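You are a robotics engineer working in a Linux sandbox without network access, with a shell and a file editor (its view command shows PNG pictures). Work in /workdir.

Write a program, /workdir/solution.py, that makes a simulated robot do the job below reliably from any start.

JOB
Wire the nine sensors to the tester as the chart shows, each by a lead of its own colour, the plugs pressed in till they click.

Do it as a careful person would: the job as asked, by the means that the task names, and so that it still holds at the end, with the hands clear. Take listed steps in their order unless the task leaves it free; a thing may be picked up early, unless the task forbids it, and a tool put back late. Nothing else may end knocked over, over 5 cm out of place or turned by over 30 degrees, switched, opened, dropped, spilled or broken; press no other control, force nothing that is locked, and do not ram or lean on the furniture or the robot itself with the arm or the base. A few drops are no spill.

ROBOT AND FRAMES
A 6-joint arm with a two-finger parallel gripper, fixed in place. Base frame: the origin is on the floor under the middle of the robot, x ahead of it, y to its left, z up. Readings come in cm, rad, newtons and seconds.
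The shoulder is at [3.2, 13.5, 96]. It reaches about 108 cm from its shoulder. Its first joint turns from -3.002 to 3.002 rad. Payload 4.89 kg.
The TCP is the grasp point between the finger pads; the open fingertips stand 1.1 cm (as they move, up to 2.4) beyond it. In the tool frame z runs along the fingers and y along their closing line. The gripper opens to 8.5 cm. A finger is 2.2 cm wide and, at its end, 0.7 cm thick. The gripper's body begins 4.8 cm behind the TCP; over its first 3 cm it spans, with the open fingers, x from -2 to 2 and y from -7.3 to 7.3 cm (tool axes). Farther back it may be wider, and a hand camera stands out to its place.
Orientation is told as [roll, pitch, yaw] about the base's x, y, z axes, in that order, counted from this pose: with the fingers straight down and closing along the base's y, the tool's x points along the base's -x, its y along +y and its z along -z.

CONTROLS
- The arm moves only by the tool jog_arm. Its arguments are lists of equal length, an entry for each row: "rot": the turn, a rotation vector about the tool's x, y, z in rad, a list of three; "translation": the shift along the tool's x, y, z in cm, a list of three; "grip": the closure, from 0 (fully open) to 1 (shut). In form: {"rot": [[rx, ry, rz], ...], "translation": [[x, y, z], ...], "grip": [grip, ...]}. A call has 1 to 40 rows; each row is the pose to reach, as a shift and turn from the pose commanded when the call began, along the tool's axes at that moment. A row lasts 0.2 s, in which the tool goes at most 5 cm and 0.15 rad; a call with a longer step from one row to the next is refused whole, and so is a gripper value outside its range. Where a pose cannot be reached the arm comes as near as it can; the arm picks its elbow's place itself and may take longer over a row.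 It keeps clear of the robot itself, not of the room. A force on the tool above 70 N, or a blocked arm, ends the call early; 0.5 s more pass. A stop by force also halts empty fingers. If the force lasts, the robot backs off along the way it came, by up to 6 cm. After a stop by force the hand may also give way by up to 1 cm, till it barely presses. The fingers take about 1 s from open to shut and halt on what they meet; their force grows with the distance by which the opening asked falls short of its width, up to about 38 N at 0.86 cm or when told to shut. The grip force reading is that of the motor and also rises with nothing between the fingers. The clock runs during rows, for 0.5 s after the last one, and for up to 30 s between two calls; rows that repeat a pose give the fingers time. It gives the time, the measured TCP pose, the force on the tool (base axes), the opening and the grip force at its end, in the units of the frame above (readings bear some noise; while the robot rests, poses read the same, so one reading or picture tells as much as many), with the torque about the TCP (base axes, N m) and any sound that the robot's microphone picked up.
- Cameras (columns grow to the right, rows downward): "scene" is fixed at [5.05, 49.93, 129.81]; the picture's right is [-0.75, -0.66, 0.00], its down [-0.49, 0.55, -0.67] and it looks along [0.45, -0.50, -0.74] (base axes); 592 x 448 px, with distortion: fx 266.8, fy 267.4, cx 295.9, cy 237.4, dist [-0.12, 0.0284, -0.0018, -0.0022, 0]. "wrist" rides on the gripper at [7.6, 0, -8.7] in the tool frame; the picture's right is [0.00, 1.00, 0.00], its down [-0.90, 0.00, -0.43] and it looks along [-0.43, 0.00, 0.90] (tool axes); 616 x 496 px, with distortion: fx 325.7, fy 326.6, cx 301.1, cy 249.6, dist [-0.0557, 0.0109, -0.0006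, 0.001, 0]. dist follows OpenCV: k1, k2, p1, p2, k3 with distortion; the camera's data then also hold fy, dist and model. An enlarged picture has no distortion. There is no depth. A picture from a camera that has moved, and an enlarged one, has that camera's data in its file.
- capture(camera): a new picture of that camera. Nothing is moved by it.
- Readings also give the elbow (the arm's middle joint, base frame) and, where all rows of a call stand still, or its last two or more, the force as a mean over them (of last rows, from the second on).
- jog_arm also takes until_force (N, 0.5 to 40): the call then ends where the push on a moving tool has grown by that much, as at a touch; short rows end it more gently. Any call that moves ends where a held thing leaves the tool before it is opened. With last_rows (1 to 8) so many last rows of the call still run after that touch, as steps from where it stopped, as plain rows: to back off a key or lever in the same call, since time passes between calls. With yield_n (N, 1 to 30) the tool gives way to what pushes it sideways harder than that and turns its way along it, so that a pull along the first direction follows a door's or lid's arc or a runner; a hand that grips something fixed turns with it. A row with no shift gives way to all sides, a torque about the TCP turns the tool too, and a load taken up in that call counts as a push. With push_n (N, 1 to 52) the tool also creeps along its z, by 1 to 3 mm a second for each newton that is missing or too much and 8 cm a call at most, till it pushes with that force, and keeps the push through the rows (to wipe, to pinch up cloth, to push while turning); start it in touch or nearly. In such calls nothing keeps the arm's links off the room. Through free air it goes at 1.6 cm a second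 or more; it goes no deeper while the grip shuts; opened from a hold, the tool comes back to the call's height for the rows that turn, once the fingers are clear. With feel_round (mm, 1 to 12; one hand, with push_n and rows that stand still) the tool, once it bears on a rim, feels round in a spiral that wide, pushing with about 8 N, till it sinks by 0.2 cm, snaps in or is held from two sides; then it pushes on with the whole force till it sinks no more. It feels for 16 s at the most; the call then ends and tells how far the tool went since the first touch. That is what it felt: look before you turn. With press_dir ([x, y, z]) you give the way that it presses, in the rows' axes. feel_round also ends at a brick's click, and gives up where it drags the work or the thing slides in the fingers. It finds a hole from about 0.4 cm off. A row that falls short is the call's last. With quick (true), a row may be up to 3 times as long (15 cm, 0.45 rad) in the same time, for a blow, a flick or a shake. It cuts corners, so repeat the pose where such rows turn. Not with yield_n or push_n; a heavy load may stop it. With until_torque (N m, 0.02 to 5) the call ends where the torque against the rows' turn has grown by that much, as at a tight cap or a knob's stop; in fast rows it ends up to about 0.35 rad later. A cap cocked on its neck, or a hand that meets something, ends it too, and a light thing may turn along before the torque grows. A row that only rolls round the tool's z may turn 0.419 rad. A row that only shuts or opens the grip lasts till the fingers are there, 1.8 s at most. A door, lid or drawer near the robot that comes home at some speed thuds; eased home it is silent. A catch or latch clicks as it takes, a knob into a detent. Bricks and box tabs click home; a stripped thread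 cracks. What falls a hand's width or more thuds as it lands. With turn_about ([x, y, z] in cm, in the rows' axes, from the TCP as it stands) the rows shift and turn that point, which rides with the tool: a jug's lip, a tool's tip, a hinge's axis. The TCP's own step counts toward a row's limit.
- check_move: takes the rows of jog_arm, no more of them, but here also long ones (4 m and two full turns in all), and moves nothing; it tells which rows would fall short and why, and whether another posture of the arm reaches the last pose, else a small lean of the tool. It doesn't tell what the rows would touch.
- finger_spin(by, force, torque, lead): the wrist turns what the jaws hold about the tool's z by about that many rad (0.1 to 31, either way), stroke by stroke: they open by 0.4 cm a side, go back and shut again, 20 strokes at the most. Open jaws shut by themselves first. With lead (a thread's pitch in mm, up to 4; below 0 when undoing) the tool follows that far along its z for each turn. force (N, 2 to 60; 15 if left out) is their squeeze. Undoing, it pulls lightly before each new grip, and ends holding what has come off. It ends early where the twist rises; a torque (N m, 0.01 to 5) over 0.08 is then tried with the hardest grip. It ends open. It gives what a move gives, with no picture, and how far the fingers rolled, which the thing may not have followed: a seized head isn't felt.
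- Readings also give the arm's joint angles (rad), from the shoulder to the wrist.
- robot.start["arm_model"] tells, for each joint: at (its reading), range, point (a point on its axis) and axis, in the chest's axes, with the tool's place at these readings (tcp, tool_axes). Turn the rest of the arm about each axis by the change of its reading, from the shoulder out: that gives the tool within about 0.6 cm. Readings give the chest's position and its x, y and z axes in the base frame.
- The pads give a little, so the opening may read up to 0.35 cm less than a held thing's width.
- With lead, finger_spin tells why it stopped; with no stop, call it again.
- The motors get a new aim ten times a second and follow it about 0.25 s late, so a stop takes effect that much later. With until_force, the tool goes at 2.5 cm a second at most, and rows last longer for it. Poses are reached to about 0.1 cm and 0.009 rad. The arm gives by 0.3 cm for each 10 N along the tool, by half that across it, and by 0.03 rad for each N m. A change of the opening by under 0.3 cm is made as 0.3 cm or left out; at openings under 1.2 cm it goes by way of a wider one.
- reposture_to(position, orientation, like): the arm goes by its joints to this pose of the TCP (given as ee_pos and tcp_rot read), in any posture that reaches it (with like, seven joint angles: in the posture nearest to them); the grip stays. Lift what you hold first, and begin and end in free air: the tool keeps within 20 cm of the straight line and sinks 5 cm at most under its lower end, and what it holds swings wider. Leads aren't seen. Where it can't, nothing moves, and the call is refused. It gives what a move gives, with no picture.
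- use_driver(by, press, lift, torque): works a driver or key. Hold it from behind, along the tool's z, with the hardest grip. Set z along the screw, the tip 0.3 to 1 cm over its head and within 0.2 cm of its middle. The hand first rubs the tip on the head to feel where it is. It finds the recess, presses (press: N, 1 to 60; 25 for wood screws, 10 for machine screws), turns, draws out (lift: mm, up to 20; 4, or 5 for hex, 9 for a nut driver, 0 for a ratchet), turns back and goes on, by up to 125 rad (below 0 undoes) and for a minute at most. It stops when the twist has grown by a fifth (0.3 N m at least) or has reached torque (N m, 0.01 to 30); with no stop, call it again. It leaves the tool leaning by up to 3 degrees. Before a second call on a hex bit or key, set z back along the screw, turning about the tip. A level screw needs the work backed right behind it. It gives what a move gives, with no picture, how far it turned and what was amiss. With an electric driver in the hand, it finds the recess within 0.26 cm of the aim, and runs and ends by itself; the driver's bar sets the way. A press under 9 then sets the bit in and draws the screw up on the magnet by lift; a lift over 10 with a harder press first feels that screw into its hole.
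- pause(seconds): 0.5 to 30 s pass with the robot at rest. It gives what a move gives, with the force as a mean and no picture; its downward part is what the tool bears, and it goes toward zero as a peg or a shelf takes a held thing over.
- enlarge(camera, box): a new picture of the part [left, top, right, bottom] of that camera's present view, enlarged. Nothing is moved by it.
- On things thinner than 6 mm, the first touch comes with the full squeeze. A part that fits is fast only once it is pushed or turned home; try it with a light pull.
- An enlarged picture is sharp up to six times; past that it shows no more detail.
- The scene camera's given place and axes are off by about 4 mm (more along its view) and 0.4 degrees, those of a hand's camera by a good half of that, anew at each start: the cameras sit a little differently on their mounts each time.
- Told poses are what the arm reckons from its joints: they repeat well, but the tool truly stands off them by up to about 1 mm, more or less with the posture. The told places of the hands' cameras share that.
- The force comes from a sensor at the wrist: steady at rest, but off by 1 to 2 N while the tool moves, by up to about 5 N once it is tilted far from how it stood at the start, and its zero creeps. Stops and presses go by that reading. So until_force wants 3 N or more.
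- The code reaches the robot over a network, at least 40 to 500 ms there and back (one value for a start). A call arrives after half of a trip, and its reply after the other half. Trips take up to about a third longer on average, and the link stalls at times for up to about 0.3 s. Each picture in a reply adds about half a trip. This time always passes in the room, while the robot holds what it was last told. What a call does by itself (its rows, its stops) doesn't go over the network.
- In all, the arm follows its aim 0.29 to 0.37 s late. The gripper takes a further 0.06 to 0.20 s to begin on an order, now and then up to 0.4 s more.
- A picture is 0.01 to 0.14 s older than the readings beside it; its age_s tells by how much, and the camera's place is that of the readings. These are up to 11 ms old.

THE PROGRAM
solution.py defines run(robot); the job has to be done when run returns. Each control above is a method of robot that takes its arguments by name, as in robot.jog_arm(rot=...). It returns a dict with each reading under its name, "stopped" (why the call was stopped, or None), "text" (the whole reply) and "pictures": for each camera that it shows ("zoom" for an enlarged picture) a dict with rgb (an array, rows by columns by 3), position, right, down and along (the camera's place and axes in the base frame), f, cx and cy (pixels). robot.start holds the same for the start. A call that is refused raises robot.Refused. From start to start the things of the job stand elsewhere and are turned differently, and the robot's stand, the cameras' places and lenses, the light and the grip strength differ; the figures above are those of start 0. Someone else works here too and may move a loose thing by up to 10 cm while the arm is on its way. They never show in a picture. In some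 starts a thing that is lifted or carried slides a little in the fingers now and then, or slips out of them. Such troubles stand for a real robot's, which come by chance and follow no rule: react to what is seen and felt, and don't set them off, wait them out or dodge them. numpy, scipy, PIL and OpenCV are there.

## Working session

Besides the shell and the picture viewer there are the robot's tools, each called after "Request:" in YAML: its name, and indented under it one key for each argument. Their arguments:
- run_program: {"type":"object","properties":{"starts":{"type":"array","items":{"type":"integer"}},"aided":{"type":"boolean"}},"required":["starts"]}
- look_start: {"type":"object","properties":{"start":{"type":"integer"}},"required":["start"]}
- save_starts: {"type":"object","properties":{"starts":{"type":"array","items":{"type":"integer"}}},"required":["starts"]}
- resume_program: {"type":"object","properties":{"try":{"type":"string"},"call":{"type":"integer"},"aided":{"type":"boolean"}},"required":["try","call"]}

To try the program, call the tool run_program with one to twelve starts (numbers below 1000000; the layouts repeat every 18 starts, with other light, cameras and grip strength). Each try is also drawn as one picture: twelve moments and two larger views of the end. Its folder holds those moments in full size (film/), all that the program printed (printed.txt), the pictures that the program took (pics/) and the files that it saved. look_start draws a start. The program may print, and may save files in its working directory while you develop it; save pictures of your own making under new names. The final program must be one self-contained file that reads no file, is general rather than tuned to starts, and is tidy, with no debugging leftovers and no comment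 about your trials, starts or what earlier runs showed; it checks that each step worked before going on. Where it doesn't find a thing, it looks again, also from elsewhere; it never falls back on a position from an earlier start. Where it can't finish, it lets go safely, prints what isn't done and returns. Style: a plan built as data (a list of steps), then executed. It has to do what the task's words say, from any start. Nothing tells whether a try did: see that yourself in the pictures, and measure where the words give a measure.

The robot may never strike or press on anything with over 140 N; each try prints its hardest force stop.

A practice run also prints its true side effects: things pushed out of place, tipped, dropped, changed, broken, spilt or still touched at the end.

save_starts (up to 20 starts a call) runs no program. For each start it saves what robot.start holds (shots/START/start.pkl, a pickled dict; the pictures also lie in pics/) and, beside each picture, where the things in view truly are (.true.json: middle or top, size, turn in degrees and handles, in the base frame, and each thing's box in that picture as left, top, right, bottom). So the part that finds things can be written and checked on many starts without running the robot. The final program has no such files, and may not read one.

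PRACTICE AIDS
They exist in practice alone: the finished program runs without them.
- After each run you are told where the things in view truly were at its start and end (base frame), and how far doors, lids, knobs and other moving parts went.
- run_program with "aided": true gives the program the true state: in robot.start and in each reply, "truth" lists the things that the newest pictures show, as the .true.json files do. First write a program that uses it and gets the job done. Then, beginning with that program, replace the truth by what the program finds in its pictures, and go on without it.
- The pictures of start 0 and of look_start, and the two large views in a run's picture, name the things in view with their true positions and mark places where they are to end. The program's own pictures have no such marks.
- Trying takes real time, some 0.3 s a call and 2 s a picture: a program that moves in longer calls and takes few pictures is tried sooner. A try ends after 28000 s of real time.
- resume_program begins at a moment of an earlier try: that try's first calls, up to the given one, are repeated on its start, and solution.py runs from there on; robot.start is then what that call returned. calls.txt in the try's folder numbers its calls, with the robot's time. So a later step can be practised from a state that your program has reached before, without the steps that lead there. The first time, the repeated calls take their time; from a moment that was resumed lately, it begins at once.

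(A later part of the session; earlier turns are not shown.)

Request:
run_program:
  starts: [0,1,3,4]
  aided: true

```text
start 0: the program ran to its end; ended at 387 s after 156 calls; force stops 0; side effects: pt lead0 b is still touched; picture: runs/011_start0/film.png
truly, at the start (base frame, cm): red lead middle [71.4, 18.1, 74.3]; red plug middle [65.7, 10.6, 74.7], turned -117.0 degrees; red plug middle [69.3, 8.9, 74.7], turned -80.0 degrees; yellow lead middle [64.3, 27.4, 74.3]; yellow plug middle [62.3, 18.1, 74.7], turned -91.0 degrees; yellow plug middle [66.3, 18.2, 74.7], turned -55.0 degrees; blue lead middle [65.9, -49.2, 74.3]; red lead middle [82.9, 28.1, 74.3]; red plug middle [78.3, 19.9, 74.7], turned -134.0 degrees; red plug middle [82.1, 18.7, 74.7], turned 93.0 degrees; yellow lead middle [66.4, -12.2, 74.3]; yellow plug middle [61.3, -4.2, 74.7], turned -66.0 degrees; yellow plug middle [65.0, -2.8, 74.7], turned -1.0 degrees; red lead middle [89.2, 28.9, 74.3]; red plug middle [86.6, 19.8, 74.7], turned 45.0 degrees; red plug middle [90.6, 19.6, 74.7], turned -62.0 degrees
truly, at the end (base frame, cm): red lead middle [67.8, -0.9, 81.4]; red plug middle [75.5, -2.0, 82.0], turned 15.0 degrees; red plug middle [66.3, 10.4, 75.3], turned 140.0 degrees; yellow lead middle [78.1, -10.5, 87.8]; yellow plug middle [86.0, -6.0, 82.5], turned 90.0 degrees; blue lead middle [65.9, -49.2, 74.3]; red lead middle [82.9, 28.1, 74.3]; red plug middle [78.3, 19.9, 74.7], turned -134.0 degrees; red plug middle [82.1, 18.7, 74.7], turned 93.0 degrees; yellow lead middle [78.1, -0.5, 86.4]; yellow plug middle [75.5, 6.0, 82.0], turned -105.0 degrees; yellow plug middle [86.0, -2.0, 82.4], turned 105.0 degrees; blue plug middle [76.7,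 -38.1, 74.7], turned -65.0 degrees; red lead middle [89.2, 28.9, 74.3]; red plug middle [86.6, 19.8, 74.7], turned 45.0 degrees; red plug middle [90.6, 19.6, 74.7], turned -62.0 degrees

start 1: the program ran to its end; ended at 811 s after 324 calls; force stops 1, the hardest at 70 N; side effects: none; picture: runs/011_start1/film.png
truly, at the start (base frame, cm): red lead middle [67.2, 36.7, 74.3]; red plug middle [62.7, 28.4, 74.7], turned -119.0 degrees; red plug middle [66.5, 27.3, 74.7], turned -55.0 degrees; yellow lead middle [57.8, 30.8, 74.3]; yellow plug middle [57.2, 21.4, 74.7], turned -94.0 degrees; yellow plug middle [61.2, 22.0, 74.7], turned -30.0 degrees; blue lead middle [59.3, -28.1, 74.3]; blue plug middle [56.2, -19.5, 74.7], turned -135.0 degrees; blue plug middle [60.1, -18.5, 74.7], turned 81.0 degrees; red lead middle [73.4, 36.6, 74.3]; red plug middle [70.5, 27.7, 74.7], turned -129.0 degrees; red plug middle [74.4, 27.2, 74.7], turned 66.0 degrees; yellow lead middle [60.1, -10.8, 74.3]; yellow plug middle [58.0, -1.8, 74.7], turned -115.0 degrees; yellow plug middle [62.0, -1.4, 74.7], turned -89.0 degrees; blue lead middle [76.4, -39.4, 74.3]
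truly, at the end (base frame, cm): red lead middle [73.2, 11.3, 86.6]; red plug middle [70.5, 3.1, 82.1], turned -90.0 degrees; red plug middle [81.0, 15.0, 82.4], turned 60.0 degrees; yellow lead middle [74.6, -7.0, 84.8]; yellow plug middle [81.0, -5.0, 82.5], turned -60.0 degrees; yellow plug middle [70.5, -1.0, 82.0], turned 76.0 degrees; blue lead middle [73.7, -12.8, 83.7]; blue plug middle [70.5, -5.0, 82.0], turned -105.0 degrees; blue plug middle [81.0, -17.0, 82.4], turned 15.0 degrees; red lead middle [74.3, 9.7, 83.6]; red plug middle [81.0, 11.1, 82.5], turned -61.0 degrees; red plug middle [70.5, 15.0, 82.0], turned 76.0 degrees; yellow lead middle [73.5, 4.6, 82.9]; yellow plug middle [70.5, 11.0, 82.0], turned -104.0 degrees; yellow plug middle [81.0, 3.0, 82.4], turned 30.0 degrees; blue lead middle [73.3, -2.6, 88.9]

start 3: the program ran to its end; ended at 408 s after 164 calls; force stops 0; side effects: pt lead0 a is still touched; picture: runs/011_start3/film.png
truly, at the start (base frame, cm): red lead middle [61.9, 35.1, 74.3]; red plug middle [60.1, 25.9, 74.7], turned -90.0 degrees; red plug middle [64.1, 26.0, 74.7], turned -54.0 degrees; yellow lead middle [54.6, 31.2, 74.3]; yellow plug middle [50.2, 22.8, 74.7], turned -107.0 degrees; yellow plug middle [54.0, 21.7, 74.7], turned -71.0 degrees; blue lead middle [45.5, -38.5, 74.2]; blue plug middle [49.0, -29.7, 74.7], turned -122.0 degrees; blue plug middle [52.4, -31.9, 74.7], turned -21.0 degrees; red lead middle [68.6, 39.2, 74.3]; red plug middle [67.9, 29.8, 74.7], turned -83.0 degrees; red plug middle [71.9, 30.3, 74.7], turned -47.0 degrees; yellow lead middle [54.3, -12.9, 74.3]; yellow plug middle [51.9, -4.9, 74.7], turned -130.0 degrees; yellow plug middle [55.9,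 -4.5, 74.7], turned -63.0 degrees; blue lead middle [56.6, -28.1, 74.3]
truly, at the end (base frame, cm): red lead middle [58.9, 9.7, 83.6]; red plug middle [65.7, 2.6, 84.2], turned -75.0 degrees; red plug middle [54.9, 21.4, 75.3], turned 110.0 degrees; yellow lead middle [67.5, -4.8, 85.7]; yellow plug middle [65.5, -13.0, 82.0], turned -75.0 degrees; yellow plug middle [76.0, -1.0, 82.5], turned 45.0 degrees; blue lead middle [45.5, -38.5, 74.2]; blue plug middle [49.0, -29.7, 74.7], turned -122.0 degrees; blue plug middle [52.4, -31.9, 74.7], turned -21.0 degrees; red lead middle [68.6, 39.2, 74.3]; red plug middle [67.9, 29.8, 74.7], turned -83.0 degrees; red plug middle [71.9, 30.3, 74.7], turned -47.0 degrees; yellow lead middle [68.0, 4.6, 83.6]; yellow plug middle [65.5, 11.0, 82.0], turned -105.0 degrees; yellow plug middle [76.0, 3.0, 82.5], turned 105.0 degrees; blue lead middle [68.4, -2.6, 85.5]

start 4: the program ran to its end; ended at 452 s after 195 calls; force stops 1, the hardest at 70 N; side effects: pt lead1 b is still touched; pt lead0 is still touched; pt lead1 is still touched; pt lead4 is still touched; picture: runs/011_start4/film.png
truly, at the start (base frame, cm): red lead middle [69.3, 27.5, 74.3]; red plug middle [65.0, 19.0, 74.7], turned -106.0 degrees; red plug middle [68.9, 18.1, 74.7], turned -70.0 degrees; yellow lead middle [60.3, 36.8, 74.3]; yellow plug middle [58.0, 27.6, 74.7], turned -93.0 degrees; yellow plug middle [62.0, 27.5, 74.7], turned -56.0 degrees; blue lead middle [60.2, -32.4, 74.3]; blue plug middle [59.4, -23.0, 74.7], turned -94.0 degrees; blue plug middle [63.4, -23.5, 74.7], turned -29.0 degrees; red lead middle [79.0, 42.8, 74.3]; red plug middle [77.9, 33.4, 74.7], turned -86.0 degrees; red plug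 middle [81.9, 33.8, 74.7], turned -50.0 degrees; yellow lead middle [68.3, -0.4, 74.3]; yellow plug middle [65.8, 8.7, 74.7], turned -84.0 degrees; yellow plug middle [69.8, 8.9, 74.7], turned -19.0 degrees; blue lead middle [79.4, -34.4, 74.3]
truly, at the end (base frame, cm): red lead middle [77.7, 5.8, 86.7]; red plug middle [75.5, -4.0, 82.0], turned -75.0 degrees; red plug middle [86.0, 12.0, 82.5], turned 75.0 degrees; yellow lead middle [77.9, -1.0, 90.4]; yellow plug middle [75.5, -8.1, 82.0], turned -75.0 degrees; yellow plug middle [85.7, 3.9, 84.8], turned 90.0 degrees; blue lead middle [60.2, -32.4, 74.3]; blue plug middle [59.4, -23.0, 74.7], turned -94.0 degrees; blue plug middle [63.4, -23.5, 74.7], turned -136.0 degrees; red lead middle [79.0, 42.8, 74.3]; yellow lead middle [78.0, 9.7, 85.9]; yellow plug middle [86.0, 8.0, 82.4], turned 105.0 degrees; blue lead middle [79.4, -34.4, 74.3]; blue plug middle [78.5, -25.0, 74.7], turned -94.0 degrees; blue plug middle [82.4, -25.4, 74.7], turned -28.0 degrees; red lead middle [87.0, 43.3, 74.3]
```

```bash
cd /workdir; for s in 0 1 3 4; do echo "== $s"; cut -c1-150 runs/011_start$s/say.txt | grep -v '^  File\|^    \|Traceback\|held\|push.*snap\|fits\|pick\|lay\|carry' | sed 's/eye.*//'; done
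```

```text
== 0
  14    20    22 survey [6, 6, 5]
  14    20    22 WIRE 2 D cost -3.99 curl 3.1 side -1.0 28.5 True
  27    53    61   touch [ 0.05  0.02 -0.5 ] [-0.4  0.2  0.2] [] 
  35    74    76   MATE along 19.83 front -2.7 z 75.12 turn front -28.52 dip 10.76 roll 2.28
  45   107   116   touch [ 0.04 -0.03 -0.68] [ 0.9 -0.1 -1.2] [] 
  52   122   130 WIRE 5 F cost -1.06 curl 3.1 side -1.0 28.0 True
  65   156   183   touch [ 0.07  0.   -0.48] [ 0.4 -0.2  0.6] [] 
  73   178   213   MATE along 19.82 front -3.69 z 75.16 turn front -32.04 dip 13.08 roll 0.14
  83   211   264   touch [ 0.03  0.01 -0.79] [ 0.2 -0.2 -2.5] [] 
  90   224   277 WIRE 8 E cost -0.92 curl -3.2 side 1.0 28.0 True
 103   257   329   touch [ 0.01 -0.01 -0.57] [ 0.5 -0.5 -1. ] [] 
 111   276   347   MATE along 20.87 front -1.1 z 75.45 turn front 13.99 dip 29.46 roll -0.8
 121   307   410   touch [ 0.05  0.04 -0.52] [-1.   1.  -0.2] [] 
 128   321   438 WIRE 4 A cost -0.59 curl -3.2 side 1.0 28.0 True
 141   360   503   touch [ 0.07 -0.03 -0.56] [-0.5 -0.1 -1.1] [] 
 149   380   531   MATE along 15.51 front 0.69 z 75.13 turn front -36.64 dip 16.39 roll -61.46
 154   387   537 
<run_path>.Trouble: the fingers did not close on a plug

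== 1
  14    18    21 survey [6, 6, 6]
  14    18    21 WIRE 6 J cost 0.36 curl 3.1 side -1.0 28.0 True
  27    50    63   touch [ 0.03  0.05 -0.52] [ 0.  -0.6  0.8] [] 
  35    71    78   MATE along 20.98 front -1.56 z 75.02 turn front -26.38 dip 1.87 roll 11.75
  45   102   120   touch [-0.01  0.04 -0.55] [-0.1 -0.3 -0.5] [] 
  52   115   132 WIRE 2 D cost -3.99 curl 3.1 side -1.0 28.0 True
  65   147   178   touch [ 0.05 -0.01 -0.25] [ 0.2 -0.2  0. ] [] 
  73   167   196   MATE along 21.11 front 1.59 z 74.91 turn front -5.7 dip 1.68 roll 1.02
  83   200   249   touch [ 0.    0.04 -0.54] [-1.4  0.9  0.4] [] 
  90   215   263 WIRE 5 F cost -1.42 curl 3.1 side -1.0 28.0 True
 103   252   319   touch [ 0.    0.09 -0.85] [ 0.5  0.8 -4.5] [] 
 111   272   337   MATE along 20.48 front -2.39 z 75.07 turn front -22.78 dip 11.85 roll 1.8
 121   305   391   touch [ 0.02 -0.01 -0.93] [ 0.6 -0.5  8.6] ['snap'] 
 127   317   402 WIRE 8 E cost -0.34 curl -3.3 side 1.0 28.5 True
 140   353   465   touch [ 0.01  0.02 -0.57] [ 1.2  0.6 -0.2] [] 
 148   371   489   MATE along 21.1 front -2.2 z 75.15 turn front -19.63 dip 12.6 roll -7.18
 158   402   545   touch [ 0.01  0.07 -0.88] [-0.3  3.1  8.4] ['snap'] 
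 164   414   561 WIRE 1 B cost 0.01 curl 3.1 side -1.0 28.0 True
 177   451   614   touch [-0.01  0.08 -0.54] [ 0.9 -0.1 -0.4] [] 
 185   471   632   MATE along 19.54 front -2.16 z 75.24 turn front -29.46 dip 16.0 roll -0.07
 195   503   687   touch [-0.    0.09 -0.68] [ 0.1  0.4 -2.4] [] 
 202   518   704 WIRE 4 A cost 0.01 curl -3.1 side 1.0 28.0 True
 215   550   759   touch [ 0.01  0.01 -0.7 ] [ 1.5  0.6 -1.3] [] 
 223   569   791   MATE along 20.58 front -3.77 z 75.3 turn front -24.27 dip 22.34 roll 1.21
 233   599   833   touch [ 0.    0.06 -0.41] [ 0.9 -0.5  0. ] [] 
 240   614   846 WIRE 7 C cost 0.01 curl -3.2 side 1.0 28.0 True
 253   647   917   touch [-0.01  0.02 -0.59] [ 1.   0.3 -1.8] [] 
 261   666   947   MATE along 20.59 front -3.31 z 75.15 turn front -21.06 dip 11.68 roll 0.43
 271   696  1006   touch [ 0.03  0.   -0.22] [-1.   2.3 -2.4] [] 
 276   702  1022   touch [-0.02  0.05 -0.59] [ 0.8 -0.7 -1. ] [] 
 280   708  1038   RETREAT stopped
 283   712  1043 WIRE 3 G cost 1.4 curl 3.3 side -1.0 28.5 True
 296   745  1110   touch [ 0.    0.05 -0.51] [ 2.3  1.6 -5.6] [] 
 297   748  1123   push [ 0.01  0.05 -0.8 ] [ 1.4  1.5 -2.9] []
 301   754  1150   RETREAT stopped
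 305   764  1159   MATE along 21.2 front -2.35 z 75.59 turn front 20.27 dip 33.71 roll 7.42
 315   795  1213   touch [-0.    0.01 -0.52] [0.9 0.8 0.1] [] 
TypeError: cannot unpack non-iterable NoneType object

== 3
  14    22    24 survey [6, 6, 4]
  14    22    24 WIRE 8 E cost -0.7 curl -3.2 side 1.0 28.0 True
  27    59    65   touch [ 0.06 -0.01 -0.17] [-0.7  0.1  1.4] [] 
  32    64    73   touch [-0.07  0.01 -0.46] [-0.3 -0.1 -3. ] [] 
  40    85    88   MATE along 20.24 front 0.48 z 75.04 turn front -14.89 dip 16.8 roll -0.54
  50   119   132   touch [-0.04 -0.03 -0.93] [-1.1 -0.1  9. ] ['snap'] 
  56   133   144 WIRE 2 D cost -3.99 curl 3.4 side -1.0 28.0 True
  69   168   192   touch [ 0.   -0.03 -0.53] [ 0.9 -0.4 -0.2] [] 
  77   191   213   MATE along 20.67 front 2.02 z 74.93 turn front -7.57 dip 14.42 roll -7.14
  87   227   274   touch [ 0.05 -0.03 -0.23] [-0.8  0.1  0. ] [] 
  94   244   291 WIRE 3 G cost -2.71 curl 3.1 side -1.0 28.0 True
 107   281   347   touch [ 0.03 -0.04 -0.6 ] [ 0.3 -0.8 -2.9] [] 
 115   303   374   MATE along 20.86 front -3.16 z 74.8 turn front -20.3 dip 4.97 roll -0.4
 125   338   432   touch [-0.11 -0.04 -0.69] [ 0.  -0.1 -4.1] [] 
 132   352   447 WIRE 4 A cost -0.14 curl -3.1 side 1.0 27.5 True
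 145   387   514   touch [ 0.01  0.02 -0.17] [-0.1 -0.5 -0.1] [] 
 150   392   540   touch [ 0.08  0.01 -0.16] [-0.6 -0.2 -0.3] [] 
 155   398   564   touch [-0.04  0.28 -0.15] [-0.3  0.3  0.1] [] 
 160   404   589   touch [ 0.04 -0.2  -0.11] [ 0.1 -0.2  1. ] [] 
<run_path>.Trouble: no click

== 4
  14    20    22 survey [6, 6, 5]
  14    20    22 WIRE 2 D cost -3.0 curl 3.1 side -1.0 28.5 True
  27    53    63   touch [ 0.03  0.02 -0.48] [ 0.4 -1.5 -1.6] [] 
  35    74    79   MATE along 20.72 front -2.48 z 75.2 turn front -22.79 dip 11.19 roll 3.07
  45   107   120   touch [ 0.04 -0.02 -0.19] [ 0.1 -0.4 -0.8] [] 
  50   112   129   touch [ 0.03  0.07 -0.42] [0.  0.3 0.2] [] 
  51   114   132   push [ 0.1  -0.1  -0.66] [-2.   1.7 28.4] []
  52   116   134   push [ 0.13 -0.17 -1.22] [-5.3  0.7 33.8] []
  57   122   144   touch [ 0.03  0.06 -0.35] [ 1.5 -1.7 -3.4] [] 
  64   137   160 WIRE 5 F cost -3.36 curl 3.3 side -1.0 28.0 True
  77   170   214   touch [-0.    0.01 -0.7 ] [ 0.6  0.7 -2.8] [] 
  85   191   245   MATE along 20.85 front -2.77 z 75.33 turn front -24.28 dip 17.74 roll 7.93
  95   224   300   touch [ 0.02  0.05 -0.48] [-0.7  1.3 -0.5] [] 
 102   238   313 WIRE 7 C cost -2.46 curl -3.1 side 1.0 27.5 True
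 115   271   365   touch [ 0.02  0.07 -0.45] [ 0.7  0.8 -2.5] [] 
 123   291   394   MATE along 19.8 front -3.25 z 75.35 turn front -30.68 dip 24.62 roll -0.54
 133   322   450   touch [ 0.02  0.01 -0.89] [-0.3  0.  -6.5] ['snap'] 
 139   336   462 WIRE 8 E cost -1.16 curl -3.2 side 1.0 27.5 True
 152   368   512   touch [ 0.07  0.03 -0.78] [ 1.   0.7 -3.6] [] 
 160   387   528   MATE along 20.51 front -0.5 z 75.58 turn front 18.32 dip 31.16 roll -6.56
 170   418   599   touch [ 0.02  0.02 -0.35] [ 0.3 -1.5  0. ] [] 
 171   421   608   push [ 0.04  0.02 -0.57] [-4.   0.4 27.5] []
 172   422   614   push [ 0.04  0.02 -0.56] [-5.8 -1.5 42.8] []
 177   429   641   touch [ 0.02  0.02 -0.39] [-0.6  0.8  0. ] [] 
 178   432   651   push [-0.07 -0.01 -0.58] [-5.4  2.3 28.4] []
 179   433   657   push [-0.07 -0.02 -0.57] [-5.7  3.  43.9] []
 184   440   683   touch [ 0.21  0.01 -0.07] [0.2 0.5 1.6] [] 
 189   445   705   touch [-0.28  0.02 -0.38] [-1.  -0.1 -0.3] [] 
 190   448   716   push [-0.3   0.02 -0.6 ] [-1.8  0.3 26.7] []
 191   449   724   push [-0.3   0.02 -0.59] [-5.1  1.6 41.8] []
 193   452   735 call last):
<run_path>.Trouble: no click
```

```bash
cd /workdir && wc -l src/* dev/* && cat src/a_head.py src/b_view.py src/c_rack.py
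```

```text
   72 src/a_head.py
  112 src/b_view.py
  121 src/c_rack.py
   61 src/d_chart.py
  233 src/e_plugs.py
  126 src/f_arm.py
  163 src/g_cell.py
   94 src/h_choose.py
  201 src/i_job.py
   44 dev/base.py
    1 dev/build.sh
   24 dev/cam.py
   65 dev/env.py
   29 dev/exp1.py
   42 dev/lint.py
   16 dev/log.py
   15 dev/mont.py
   10 dev/say.py
   14 dev/tail.py
 1443 total
"""Wire nine sensors to a tester with patch leads, as the chart behind the tester shows.

The wrist camera surveys the sockets and reads the chart. For each line of the chart the robot then
takes a lead of that colour by one plug, lays the other plug down in front of the sensors, presses the
first into the sensor, picks the second up and presses it into the tester.

Units are cm, rad and N. A pose is a pair (position, rotation matrix) in the base frame.
"""
import itertools
from dataclasses import dataclass

import cv2
import numpy as np
from scipy import ndimage, optimize
from scipy.spatial.transform import Rotation

UP = np.array([0.0, 0.0, 1.0])
TOOL_DOWN = np.diag([-1.0, 1.0, -1.0])

# The things of the job.
COLOURS = ("red", "yellow", "blue")
ROW_COLOURS = {"sensor": COLOURS * 3, "tester": tuple(c for c in COLOURS for _ in range(3))}
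ROW_LABELS = {"sensor": "123456789", "tester": "ABCDEFGHJ"}
ROW_HEIGHT = {"sensor": 6.7, "tester": 7.0}      # socket mouths above the bench
EYE_RADIUS = {"sensor": 0.35, "tester": 0.7}     # uncoloured middle of a socket's coloured ring
PITCH = 4.0
BENCH_Z = 74.0
HALF_BODY = np.array([0.7, 0.7, 1.4])            # a plug's body; its z points to the pin
BODY_ROUNDING = 0.2
PIN = 1.0
BOOT = 1.0
CABLE = 29.0

# The hand.
FINGER_CORNER = np.array([-1.1, 0.0, 2.4])       # the pad's corner that is lowest in a leaning grasp
FULL_OPENING = 8.5


class Trouble(Exception):
    """A step did not work."""


def unit(v):
    v = np.asarray(v, float)
    return v / np.linalg.norm(v, axis=-1, keepdims=True)


def turn(vector):
    return cv2.Rodrigues(np.asarray(vector, float))[0]


def turn_between(a, b):
    """The rotation vector, in the axes of a, that turns a into b."""
    return Rotation.from_matrix(a.T @ b).as_rotvec()


def heading(yaw):
    return np.array([np.cos(yaw), np.sin(yaw), 0.0])


def yaw_of(v):
    return float(np.arctan2(v[1], v[0]))


def wrap(angle):
    return (angle + np.pi) % (2 * np.pi) - np.pi


def tool_axes(yaw, pitch=0.0, roll=0.0):
    return Rotation.from_euler("xyz", [roll, pitch, yaw]).as_matrix() @ TOOL_DOWN


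# ---------------------------------------------------------------- pictures

class View:
    """A picture with its camera. mount is the camera's error on its bracket: a shift and a turn."""

    def __init__(self, picture, mount=np.zeros(6), balance=1.0):
        self.rgb = (picture["rgb"] * balance).astype(np.float32)
        self.smooth = cv2.GaussianBlur(self.rgb, (0, 0), 0.6)
        left, _, right = np.linalg.svd(np.array([picture[k] for k in ("right", "down", "along")], float).T)
        self.told = np.array(picture["position"], float), left @ right
        self.focal = np.array([picture["f"], picture.get("fy", picture["f"])], float)
        self.centre = np.array([picture["cx"], picture["cy"]], float)
        self.dist = np.array(picture.get("dist", np.zeros(5)), float)
        self.tints = {}
        self.remount(mount)

    def remount(self, mount):
        position, axes = self.told
        self.position = position + axes @ mount[:3]
        self.axes = axes @ turn(mount[3:])

    def distort(self, q):
        k1, k2, p1, p2, k3 = self.dist
        x, y = q[..., 0], q[..., 1]
        r2 = np.minimum(x * x + y * y, 4.0)
        gain = 1 + r2 * (k1 + r2 * (k2 + r2 * k3))
        return np.stack([x * gain + 2 * p1 * x * y + p2 * (r2 + 2 * x * x),
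                         y * gain + 2 * p2 * x * y + p1 * (r2 + 2 * y * y)], -1)

    def pixel(self, points):
        c = (np.asarray(points, float) - self.position) @ self.axes
        q = np.clip(c[..., :2] / np.maximum(c[..., 2:], 1e-3), -9, 9)
        return self.distort(q) * self.focal + self.centre

    def ray(self, pixels):
        seen = (np.asarray(pixels, float) - self.centre) / self.focal
        q = seen
        for _ in range(8):
            q = q + seen - self.distort(q)
        return unit(np.concatenate([q, np.ones_like(q[..., :1])], -1) @ self.axes.T)

    def at_height(self, pixels, z):
        ray = self.ray(pixels)
        return self.position + ray * (z - self.position[2]) / np.minimum(ray[..., 2:], -1e-3)

    def scale(self, point):
        """Pixels per cm at a point."""
        return self.focal[0] / max((point - self.position) @ self.axes[:, 2], 1.0)

    def shows(self, points, margin=2):
        p = self.pixel(points)
        return np.all((p >= margin) & (p < np.array(self.rgb.shape[1::-1]) - 1 - margin), -1)

    def tint(self, colour):
        """How strongly each pixel has the colour, whatever its brightness: about 0.5 where it has it."""
        if colour not in self.tints:
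            self.tints[colour] = tint(self.smooth, colour)
        return self.tints[colour]

    def sample(self, image, points):
        return sample(image, self.pixel(points))


def white_balance(rgb):
    """Channel gains that make the picture's nearly grey parts grey."""
    pixels = rgb.reshape(-1, 3).astype(float)
    top = pixels.max(1)
    greys = pixels[(top > 60) & (top < 240) & (pixels.min(1) > 0.7 * top)]
    return greys.mean() / greys.mean(0) if len(greys) > 1000 else np.ones(3)


def tint(rgb, colour):
    r, g, b = np.moveaxis(np.asarray(rgb, np.float32), -1, 0)
    if colour == "red":
        excess = r - np.maximum(1.3 * g, b)
    elif colour == "yellow":
        excess = np.minimum(np.minimum(r, g) - b, 3 * g - 1.5 * r)
    elif colour == "blue":
        excess = np.minimum(b - r, 1.3 * (b - g))
    else:
        excess = np.minimum(g - r, 2.5 * (g - b))
    return excess / (np.maximum(np.maximum(r, g), b) + 12)


def sample(image, pixels):
    """The image's values between its pixels; zero outside it."""
    at = [pixels[..., 1], pixels[..., 0]]
    if image.ndim == 2:
        return ndimage.map_coordinates(image, at, np.float32, order=1)
    return np.stack([ndimage.map_coordinates(image[..., k], at, np.float32, order=1) for k in range(3)], -1)


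def disc(radius):
    size = 2 * max(int(round(radius)), 1) + 1
    return cv2.getStructuringElement(cv2.MORPH_ELLIPSE, (size, size))


def work_centre(view):
    """Roughly where the coloured things on the green bench are, or None."""
    x, y = np.meshgrid(np.arange(-60, 110, 0.5), np.arange(-110, 110, 0.5), indexing="ij")
    ground = np.stack([x, y, np.full_like(x, BENCH_Z + 1)], -1)
    green = (view.sample(view.tint("green"), ground) > 0.25).astype(np.uint8)
    bench = ndimage.binary_fill_holes(cv2.morphologyEx(green, cv2.MORPH_CLOSE, disc(12)))
    bench &= (np.hypot(x, y) > 35) & (np.hypot(x, y) < 100)
    middles = []
    for colour in COLOURS:
        spots = ground[bench & (view.sample(view.tint(colour), ground) > 0.2)]
        if len(spots) > 10:
            middles.append(np.median(spots, 0))
    return np.mean(middles, 0) if middles else None


# ---------------------------------------------------------------- sockets

@dataclass
class Row:
    """Nine sockets in a line. yaw points across the row, away from the robot."""
    middle: np.ndarray
    yaw: float

    @property
    def axes(self):
        return turn(UP * self.yaw)

    def socket(self, index):
        return self.middle + np.multiply.outer((4 - np.asarray(index)) * PITCH, self.axes[:, 1])

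    def local(self, points):
        return (points - self.middle) @ self.axes


def find_dots(view, radius):
    """Pixels and colours of the coloured discs and rings of about that radius in pixels."""
    dots = []
    for colour, level in itertools.product(COLOURS, (0.3, 0.2, 0.1)):
        mask = view.tint(colour) > level
        holes, _ = ndimage.label(~mask)
        mask |= np.bincount(holes.ravel())[holes] < 2.5 * radius ** 2
        solid = cv2.morphologyEx(mask.astype(np.uint8), cv2.MORPH_OPEN, disc(0.55 * radius))
        _, _, stats, middles = cv2.connectedComponentsWithStats(solid)
        for (_, _, wide, high, area), pixel in zip(stats[1:], middles[1:]):
            is_new = all(np.linalg.norm(pixel - p) > radius for p, _ in dots)
            if is_new and area > 1.3 * radius ** 2 and max(wide, high) < 3.6 * radius:
                dots.append((pixel, colour))
    return dots


def find_line(places, colours, kind):
    """The nine evenly spaced points with a row's colours that fit the most places, or None."""
    fits = np.array([[c == wanted for c in colours] for wanted in ROW_COLOURS[kind]])
    best, best_score = None, 6.0
    for first, last in itertools.product((0, 1, 2), (6, 7, 8)):
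        for a, b in itertools.product(np.flatnonzero(fits[first]), np.flatnonzero(fits[last])):
            pitch = (places[b] - places[a]) / (last - first)
            if 0.7 < np.linalg.norm(pitch) / PITCH < 1.3:
                line = places[a] + np.outer(np.arange(9) - first, pitch)
                gaps = np.where(fits, np.linalg.norm(line[:, None] - places, axis=2), 9).min(1)
                score = np.clip(1 - (gaps / 1.5) ** 2, 0, 1).sum()
                if score > best_score:
                    best, best_score = line, score
    return best


def find_rows(view):
    """The rows of sockets that a view from above shows."""
    dots = find_dots(view, 1.1 * view.scale(view.at_height(view.centre * [1, 0.7], BENCH_Z + 7)))
    rows = {}
    for kind in ROW_COLOURS:
        places = view.at_height(np.reshape([p for p, _ in dots], (-1, 2)), BENCH_Z + ROW_HEIGHT[kind])
        # The chart shows the same patterns, but farther from the robot.
        reach = np.linalg.norm(places[:, :2], axis=1)
        keep = reach < 110
        while (line := find_line(places[keep], [c for (_, c), k in zip(dots, keep) if k], kind)) is not None:
            rows[kind] = Row(line[4], wrap(yaw_of(line[0] - line[8]) - np.pi / 2))
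            keep &= rows[kind].local(places)[:, 0] < -3
    return rows


def eye_pixel(view, place, kind, colour):
    """The exact pixel of the socket that is near a place, from the inner edge of its ring, or None."""
    angles = np.linspace(0, 2 * np.pi, 32, endpoint=False)
    spokes = np.stack([np.cos(angles), np.sin(angles), 0 * angles], 1)
    if not view.shows(place + 1.3 * spokes).all():
        return None
    image, radius = view.tint(colour), EYE_RADIUS[kind]
    steps = np.arange(-1.0, 1.01, 0.1)
    tries = place + np.array([[x, y, 0] for x in steps for y in steps])
    ring = view.sample(image, tries[:, None] + (radius + 0.22) * spokes[::2])
    inside = view.sample(image, tries[:, None] + (radius - 0.22) * spokes[::2])
    place = tries[np.argmax(np.quantile(ring, 0.15, axis=1) - inside.mean(1))]
    radii = np.arange(radius - 0.3, radius + 0.3, 0.01)
    for _ in range(3):
        profile = view.sample(image, place + spokes[:, None] * radii[:, None])
        low, high = np.median(profile[:, :10]), np.median(profile.max(1))
        edge = radii[np.argmax(profile > (low + high) / 2, 1)]
        place = place + 2 * (edge[:, None] * spokes).mean(0)
    if high - low < 0.1 or edge.std() > 0.05 or abs(edge.mean() - radius) > 0.18:
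        return None
    return view.pixel(place)


def socket_sightings(view, rows):
    """(kind, index, pixel) of every socket that the view shows clearly."""
    found = [(kind, index, eye_pixel(view, row.socket(index), kind, colour))
             for kind, row in rows.items() for index, colour in enumerate(ROW_COLOURS[kind])]
    return [sighting for sighting in found if sighting[2] is not None]


def adjust(views, rows):
    """Fit both rows and the camera's mount to the sockets seen from several poses."""
    sightings = [socket_sightings(view, rows) for view in views]
    if any(sum(sum(s[0] == kind for s in seen) >= 3 for seen in sightings) < 3 for kind in rows):
        raise Trouble("the sockets were not seen from enough sides")

    def unpack(x):
        return {kind: Row(x[6 + 4 * k:9 + 4 * k], x[9 + 4 * k]) for k, kind in enumerate(rows)}

    def misses(x):
        sockets = {kind: row.socket(np.arange(9)) for kind, row in unpack(x).items()}
        out = [x[:3] / 0.3, x[3:6] / 0.006]
        for view, seen in zip(views, sightings):
            view.remount(x[:6])
            if seen:
                out.append((view.pixel([sockets[k][i] for k, i, _ in seen]) - [p for _, _, p in seen]).ravel())
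        return np.concatenate(out)

    start = np.concatenate([np.zeros(6)] + [[*row.middle, row.yaw] for row in rows.values()])
    fit = optimize.least_squares(misses, start, loss="soft_l1", x_scale="jac")
    if np.median(np.abs(misses(fit.x))) > 1.5:
        raise Trouble("the views of the sockets do not agree")
    return unpack(fit.x), fit.x[:6]
```

```bash
cd /workdir && cat src/d_chart.py src/e_plugs.py
```

```text
# ---------------------------------------------------------------- the chart

CHART_PITCH = 4.2
CHART_ROW = {"sensor": 0.0, "tester": 11.1}      # the rows of dots, up the sheet
CHART_STUB = 1.8                                 # a line runs this far straight out of its dot
CHART_BOX = np.array([[-21.0, -10.0, -16.0], [21.0, 20.0, 0.0]])     # the sheet and its stand


@dataclass
class Chart:
    """The sheet's frame (x right, y up, z to the reader) and the tester socket of each sensor."""
    origin: np.ndarray
    axes: np.ndarray
    wiring: dict


def locate_chart(view, tester):
    """The frame of the sheet, from its two rows of dots."""
    back, left, _ = tester.axes.T
    front = unit(0.5 * UP - back)
    origin = tester.middle + 15 * back
    dots = find_dots(view, 0.8 * view.scale(origin + 10 * UP))
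    pixels = np.reshape([p for p, _ in dots], (-1, 2))
    rays = view.ray(pixels)
    places = view.position + rays * ((origin - view.position) @ front / (rays @ front))[:, None]
    colours = [c if place[2] > BENCH_Z + 5 else None for (_, c), place in zip(dots, places)]
    drawn, seen = [], []
    for kind, height in CHART_ROW.items():
        line = find_line(places, colours, kind)
        if line is None:
            raise Trouble(f"the chart's {kind} dots were not found")
        for index, point in enumerate(line):
            gaps = np.linalg.norm(places - point, axis=1)
            if gaps.min() < 1.2:
                drawn.append([(index - 4) * CHART_PITCH, height, 0.0])
                seen.append(pixels[gaps.argmin()])
    axes = np.stack([-left, np.cross(left, front), front], 1)
    fit = optimize.least_squares(
        lambda x: (view.pixel(origin + x[:3] + drawn @ (axes @ turn(x[3:])).T) - seen).ravel(),
        np.zeros(6), loss="soft_l1", x_scale="jac")
    return origin + fit.x[:3], axes @ turn(fit.x[3:])


def read_chart(view, tester):
    """Follow the coloured lines from the sensors' dots to the tester's."""
    origin, axes = locate_chart(view, tester)

    def inked(sensor, socket):
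        line = np.linspace([(sensor - 4) * CHART_PITCH, CHART_ROW["sensor"] + CHART_STUB, 0],
                           [(socket - 4) * CHART_PITCH, CHART_ROW["tester"] - CHART_STUB, 0], 60)
        band = line[:, None] + np.outer([-0.2, -0.1, 0, 0.1, 0.2], unit(np.cross(line[-1] - line[0], UP)))
        image = view.tint(ROW_COLOURS["sensor"][sensor])
        return np.mean(view.sample(image, origin + band @ axes.T).max(1) > 0.12)

    cover = np.array([[inked(sensor, socket) for socket in range(9)] for sensor in range(9)])
    wiring = dict(enumerate(cover.argmax(1).tolist()))
    if cover.max(1).min() < 0.6 or len(set(wiring.values())) < 9:
        raise Trouble("the chart's lines could not be followed")
    return Chart(origin, axes, wiring)


# ---------------------------------------------------------------- plugs

FINGER_ROW = 0.03      # the fingers hide the wrist picture below this slope from its axis


@dataclass
class Plug:
    """A plug's body: z points to the pin, y along the line on which fingers close on it."""
    colour: str
    centre: np.ndarray
    axes: np.ndarray

    @property
    def way(self):
        return self.axes[:, 2]

    @property
    def tip(self):
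        return self.centre + (HALF_BODY[2] + PIN) * self.way

    @property
    def tail(self):
        return self.centre - (HALF_BODY[2] + BOOT) * self.way

    @property
    def lean(self):
        """In the tool's frame: 0 if it lies across the fingers, a right angle if it points along them."""
        return float(np.arctan2(self.way[2], self.way[0]))

    def carried(self, pose):
        """The plug, given in the tool's frame, in the base frame."""
        return Plug(self.colour, pose[0] + pose[1] @ self.centre, pose[1] @ self.axes)

    def seen_from(self, pose):
        """The plug, given in the base frame, in the tool's frame."""
        return Plug(self.colour, (self.centre - pose[0]) @ pose[1], pose[1].T @ self.axes)


def level_plug(colour, centre, way):
    """A plug with its y level."""
    side = unit(np.cross(way, UP + [1e-6, 0, 0]))
    return Plug(colour, np.asarray(centre, float), np.stack([np.cross(side, way), side, way], 1))


def above_fingers(view, points, margin=25):
    c = (points - view.position) @ view.axes
    return view.shows(points, margin) & (c[..., 1] < FINGER_ROW * c[..., 2])


def directions(dips):
    return np.array([np.cos(dip) * heading(yaw) - np.sin(dip) * UP for dip in dips
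                     for yaw in np.linspace(-np.pi, np.pi, max(4, int(48 * np.cos(dip))), endpoint=False)])


def thick_places(views, colour, heights):
    """Points at these heights where every view shows something of the colour as thick as a plug."""
    places = None
    for view in views:
        depth = cv2.distanceTransform((view.tint(colour) > 0.2).astype(np.uint8), cv2.DIST_L2, 5)
        if places is None:
            pixels = np.argwhere(depth > 2.5)[:, ::-1]
            places = np.vstack([view.at_height(pixels, height) for height in heights])
        away = (places - view.position) @ view.axes[:, 2]
        places = places[view.sample(depth, places) * away / view.focal[0] > 0.5]
    grain = np.array([0.2, 0.2, 0.01])
    return np.unique(np.round(places / grain), axis=0) * grain


def likeness(view, colour, places, ways):
    """How much a view looks like a plug at each place, pointing each way: a body, a black boot, a bare pin."""
    light, green = view.rgb.max(2), view.tint("green") > 0.25
    dark = np.clip(1.4 - 2.2 * light / (np.median(light[green]) if green.any() else 150), 0, 1)
    member = np.clip(view.tint(colour) / 0.2 - 0.5, 0, 1)
    sides = unit(np.cross(ways, (places - view.position)[:, None]))

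    def probe(image, along, across):
        return view.sample(image, np.array([places[:, None] + a * ways + b * sides for a in along for b in across]))

    body = probe(member, (-1.2, -0.6, 0, 0.6, 1.2), (-0.5, 0.5)).mean(0)
    boot = probe(dark * (1 - member), (-1.8, -2.0, -2.2), (0,))
    cord = probe(member, (-2.8,), (-0.1, 0.1)).max(0)
    pin = probe(np.maximum(member, dark), (1.9, 2.3, 2.8), (-0.4, 0, 0.4)).mean(0)
    flanks = probe(np.maximum(member, dark), (-2.1,), (-0.75, 0.75)).mean(0)
    beside = probe(member, (-0.8, 0.8), (-1.1, 1.1)).mean(0)
    score = 2 * body + (boot.max(0) + boot.mean(0)) / 2 + 0.4 * cord - 0.6 * pin - 0.4 * flanks - 0.4 * beside
    return score * (body > 0.75) * (boot.max(0) > 0.3)


def spot_plugs(views, colour, places, ways):
    """The plugs at any of the places."""
    if not len(places):
        return []
    score = np.vstack([np.mean([likeness(view, colour, some, ways) for view in views], 0)
                       for some in np.array_split(places, 1 + len(places) * len(ways) // 50000)])
    found = []
    while score.max() > 2.0:
        at, way = np.unravel_index(score.argmax(), score.shape)
        found.append(level_plug(colour, places[at], ways[way]))
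        score[np.all(np.abs((places - places[at]) @ found[-1].axes) < [2.0, 1.2, 2.2], 1)] = 0
    return found


def plug_parts():
    """Points on the plug's convex parts, from the cable to the pin."""
    def rings(*profile):
        return np.vstack([radius * directions([0])[::2] + z * UP for radius, z in profile])

    ball = directions(np.radians(np.arange(-84, 90, 12)))[1::2]
    end = HALF_BODY[2]
    return {"cable": rings((0.2, -end - BOOT - 0.6), (0.2, -end - BOOT)),
            "boot": rings((0.283, -end - BOOT), (0.387, -end)),
            "body": np.copysign([0.47, 0.47, end - BODY_ROUNDING], ball) + BODY_ROUNDING * ball,
            "pin": rings((0.25, end), (0.25, end + PIN - 0.25), (0.13, end + PIN))}


PLUG_PARTS = plug_parts()


def outline(view, plug, names):
    """Points, in the plug's frame, on the visible outline of these parts, and its normals in the picture."""
    eye = (view.position - plug.centre) @ plug.way
    points, normals, nearer = [], [], []
    for name, part in sorted(PLUG_PARTS.items(), key=lambda item: max(eye - item[1][:, 2].max(), item[1][:, 2].min() - eye)):
        pixels = view.pixel(plug.centre + part @ plug.axes.T).astype(np.float32)
        hull = cv2.convexHull(pixels, returnPoints=False).ravel()
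        if name in names:
            loop = np.append(hull, hull[0])
            sides = np.diff(pixels[loop], axis=0)
            lengths = np.append(0, np.cumsum(np.linalg.norm(sides, axis=1)))
            marks = np.arange(1.0, lengths[-1], 2.0)
            rim = np.stack([np.interp(marks, lengths, column[loop]) for column in (*part.T, *pixels.T)], 1)
            free = np.array([all(cv2.pointPolygonTest(cover, tuple(pixel), True) < -2.0 for cover in nearer)
                             for pixel in rim[:, 3:]], bool)
            points.append(rim[free, :3])
            normals.append(unit(sides[np.searchsorted(lengths, marks[free]) - 1])[:, ::-1] * [1, -1])
        nearer.append(pixels[hull])
    return np.vstack(points), np.vstack(normals)


def outline_edges(view, plug, reach, gripped=False):
    """Outline points, their normals, and the pixels of the picture's edges within reach of them.

    A wide search finds where the body's colour ends; a narrow one the steepest change."""
    wide = reach > 0.15
    points, normals = outline(view, plug, ("body",) if wide else ("cable", "boot", "body"))
    usable = points[:, 2] > -HALF_BODY[2] - BOOT - 0.01
    if gripped:
        usable &= np.abs(points[:, 2]) > HALF_BODY[2] - BODY_ROUNDING
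    points, normals = points[usable], normals[usable]
    steps = np.linspace(-1, 1, 41) * max(reach * view.scale(plug.centre), 2.0)
    base = view.pixel(plug.centre + points @ plug.axes.T)
    profile = sample(view.smooth, base[:, None] + normals[:, None] * steps[:, None])
    if wide:
        middle = (profile[:, :6].mean(1) + profile[:, -6:].mean(1)) / 2
        member = tint(profile, plug.colour) > np.clip(tint(middle, plug.colour), 0.05, 0.3)[:, None]
        edge = np.argmax(np.cumsum(2.0 * member - 1, 1), 1)
        good = member.any(1)
    else:
        change = np.linalg.norm(np.diff(ndimage.gaussian_filter1d(profile, 0.6 / (steps[1] - steps[0]), 1), axis=1), axis=2)
        edge = change.argmax(1)
        good = change.max(1) > 2.5 * (steps[1] - steps[0])
    good &= (edge > 0) & (edge < len(steps) - 2)
    pixels = base + normals * (steps[edge] + (steps[1] - steps[0]) / 2)[:, None]
    return points[good], normals[good], pixels[good], len(points)


def fit_plug(views, plug, slack, reaches=(0.7, 0.4, 0.2, 0.15, 0.1), gripped=False):
    """Fit a plug to its outline in the views; also gives the share of the outline that matches.

    slack is how far the plug may be off along and about its own axes."""
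    def moved(x):
        return Plug(plug.colour, plug.centre + plug.axes @ x[:3], plug.axes @ turn(x[3:]))

    def misses(x):
        body = moved(x)
        return np.concatenate([np.sum((pixels - view.pixel(body.centre + points @ body.axes.T)) * normals, 1) / view.scale(plug.centre)
                               for view, (points, normals, pixels, _) in zip(views, edges)])

    x, stiffness = np.zeros(6), np.diag(np.asarray(slack, float) ** -2)
    for reach in reaches:
        edges = [outline_edges(view, moved(x), reach, gripped) for view in views]
        for _ in range(4):
            gaps = misses(x)
            slopes = np.stack([(misses(x + 1e-4 * e) - gaps) / 1e-4 for e in np.eye(6)], 1)
            weighted = slopes.T / (1 + (gaps / (reach / 4)) ** 2) / (reach / 2) ** 2
            x = x - np.linalg.solve(weighted @ slopes + stiffness, weighted @ gaps + stiffness @ x)
    return moved(x), np.sum(np.abs(misses(x)) < 0.6 * reaches[-1]) / max(sum(e[3] for e in edges), 1)


FLAT_SLACK = (0.02, 2.0, 2.0, 1.0, 0.01, 0.01)
LOOSE_SLACK = (2.0, 2.0, 2.0, 1.0, 1.0, 0.5)


def lying_plugs(view, in_sight):
    """The plugs that lie flat on the bench. in_sight tells which places count."""
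    found = []
    green = (view.tint("green") > 0.25).astype(np.float32)
    for colour in COLOURS:
        places = thick_places([view], colour, [BENCH_Z + HALF_BODY[0]])
        on_bench = view.sample(green, places[:, None] + 2.5 * directions([0])).mean(1) > 0.2
        for plug in spot_plugs([view], colour, places[on_bench & in_sight(view, places)], directions([0])):
            plug, match = fit_plug([view], plug, FLAT_SLACK)
            found += [plug] * bool(match > 0.5)
    return found


def plugs_in_space(views, colour, heights, dips, allowed):
    """The plugs of a colour that all the views show, however they lie, best match first."""
    places = thick_places(views, colour, heights)
    fits = []
    for plug in spot_plugs(views, colour, places[allowed(places)], directions(dips)):
        rolled = [Plug(colour, plug.centre, plug.axes @ turn(roll * UP)) for roll in (0, 0.5, -0.5)]
        fits.append(max((fit_plug(views, start, LOOSE_SLACK) for start in rolled), key=lambda fit: fit[1]))
    say("  fits", [(plug.centre, round(match, 2)) for plug, match in fits])
    return [plug for plug, match in sorted(fits, key=lambda fit: -fit[1]) if match > 0.6]


def gripped_plug(view, pose, guess):
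    """Where the plug sits between the fingers, in the tool's frame, or None if it is not seen clearly."""
    best, best_match = None, 0.85
    for shift, swing in itertools.product((0, -0.8, 0.8, -1.5, 1.5), (0, 0.2, -0.2, 0.4, -0.4)):
        axes = turn([0, np.pi / 2 - guess.lean - swing, 0])
        plug = Plug(guess.colour, guess.centre * [1, 0, 1] + shift * axes[:, 2], axes).carried(pose)
        plug, _ = fit_plug([view], plug, (0.01, 0.1, 1.0, 0.01, 0.01, 0.01), (0.5, 0.25), gripped=True)
        plug, match = fit_plug([view], plug, (9, 9, 9, 0.02, 9, 0.01), (0.15, 0.1, 0.06, 0.04), gripped=True)
        if match > best_match:
            best, best_match = plug.seen_from(pose), match
        if match > 0.95:
            break
    say("  held", best and (best.centre, round(np.degrees(best.lean), 1).item()), best_match)
    return best
```

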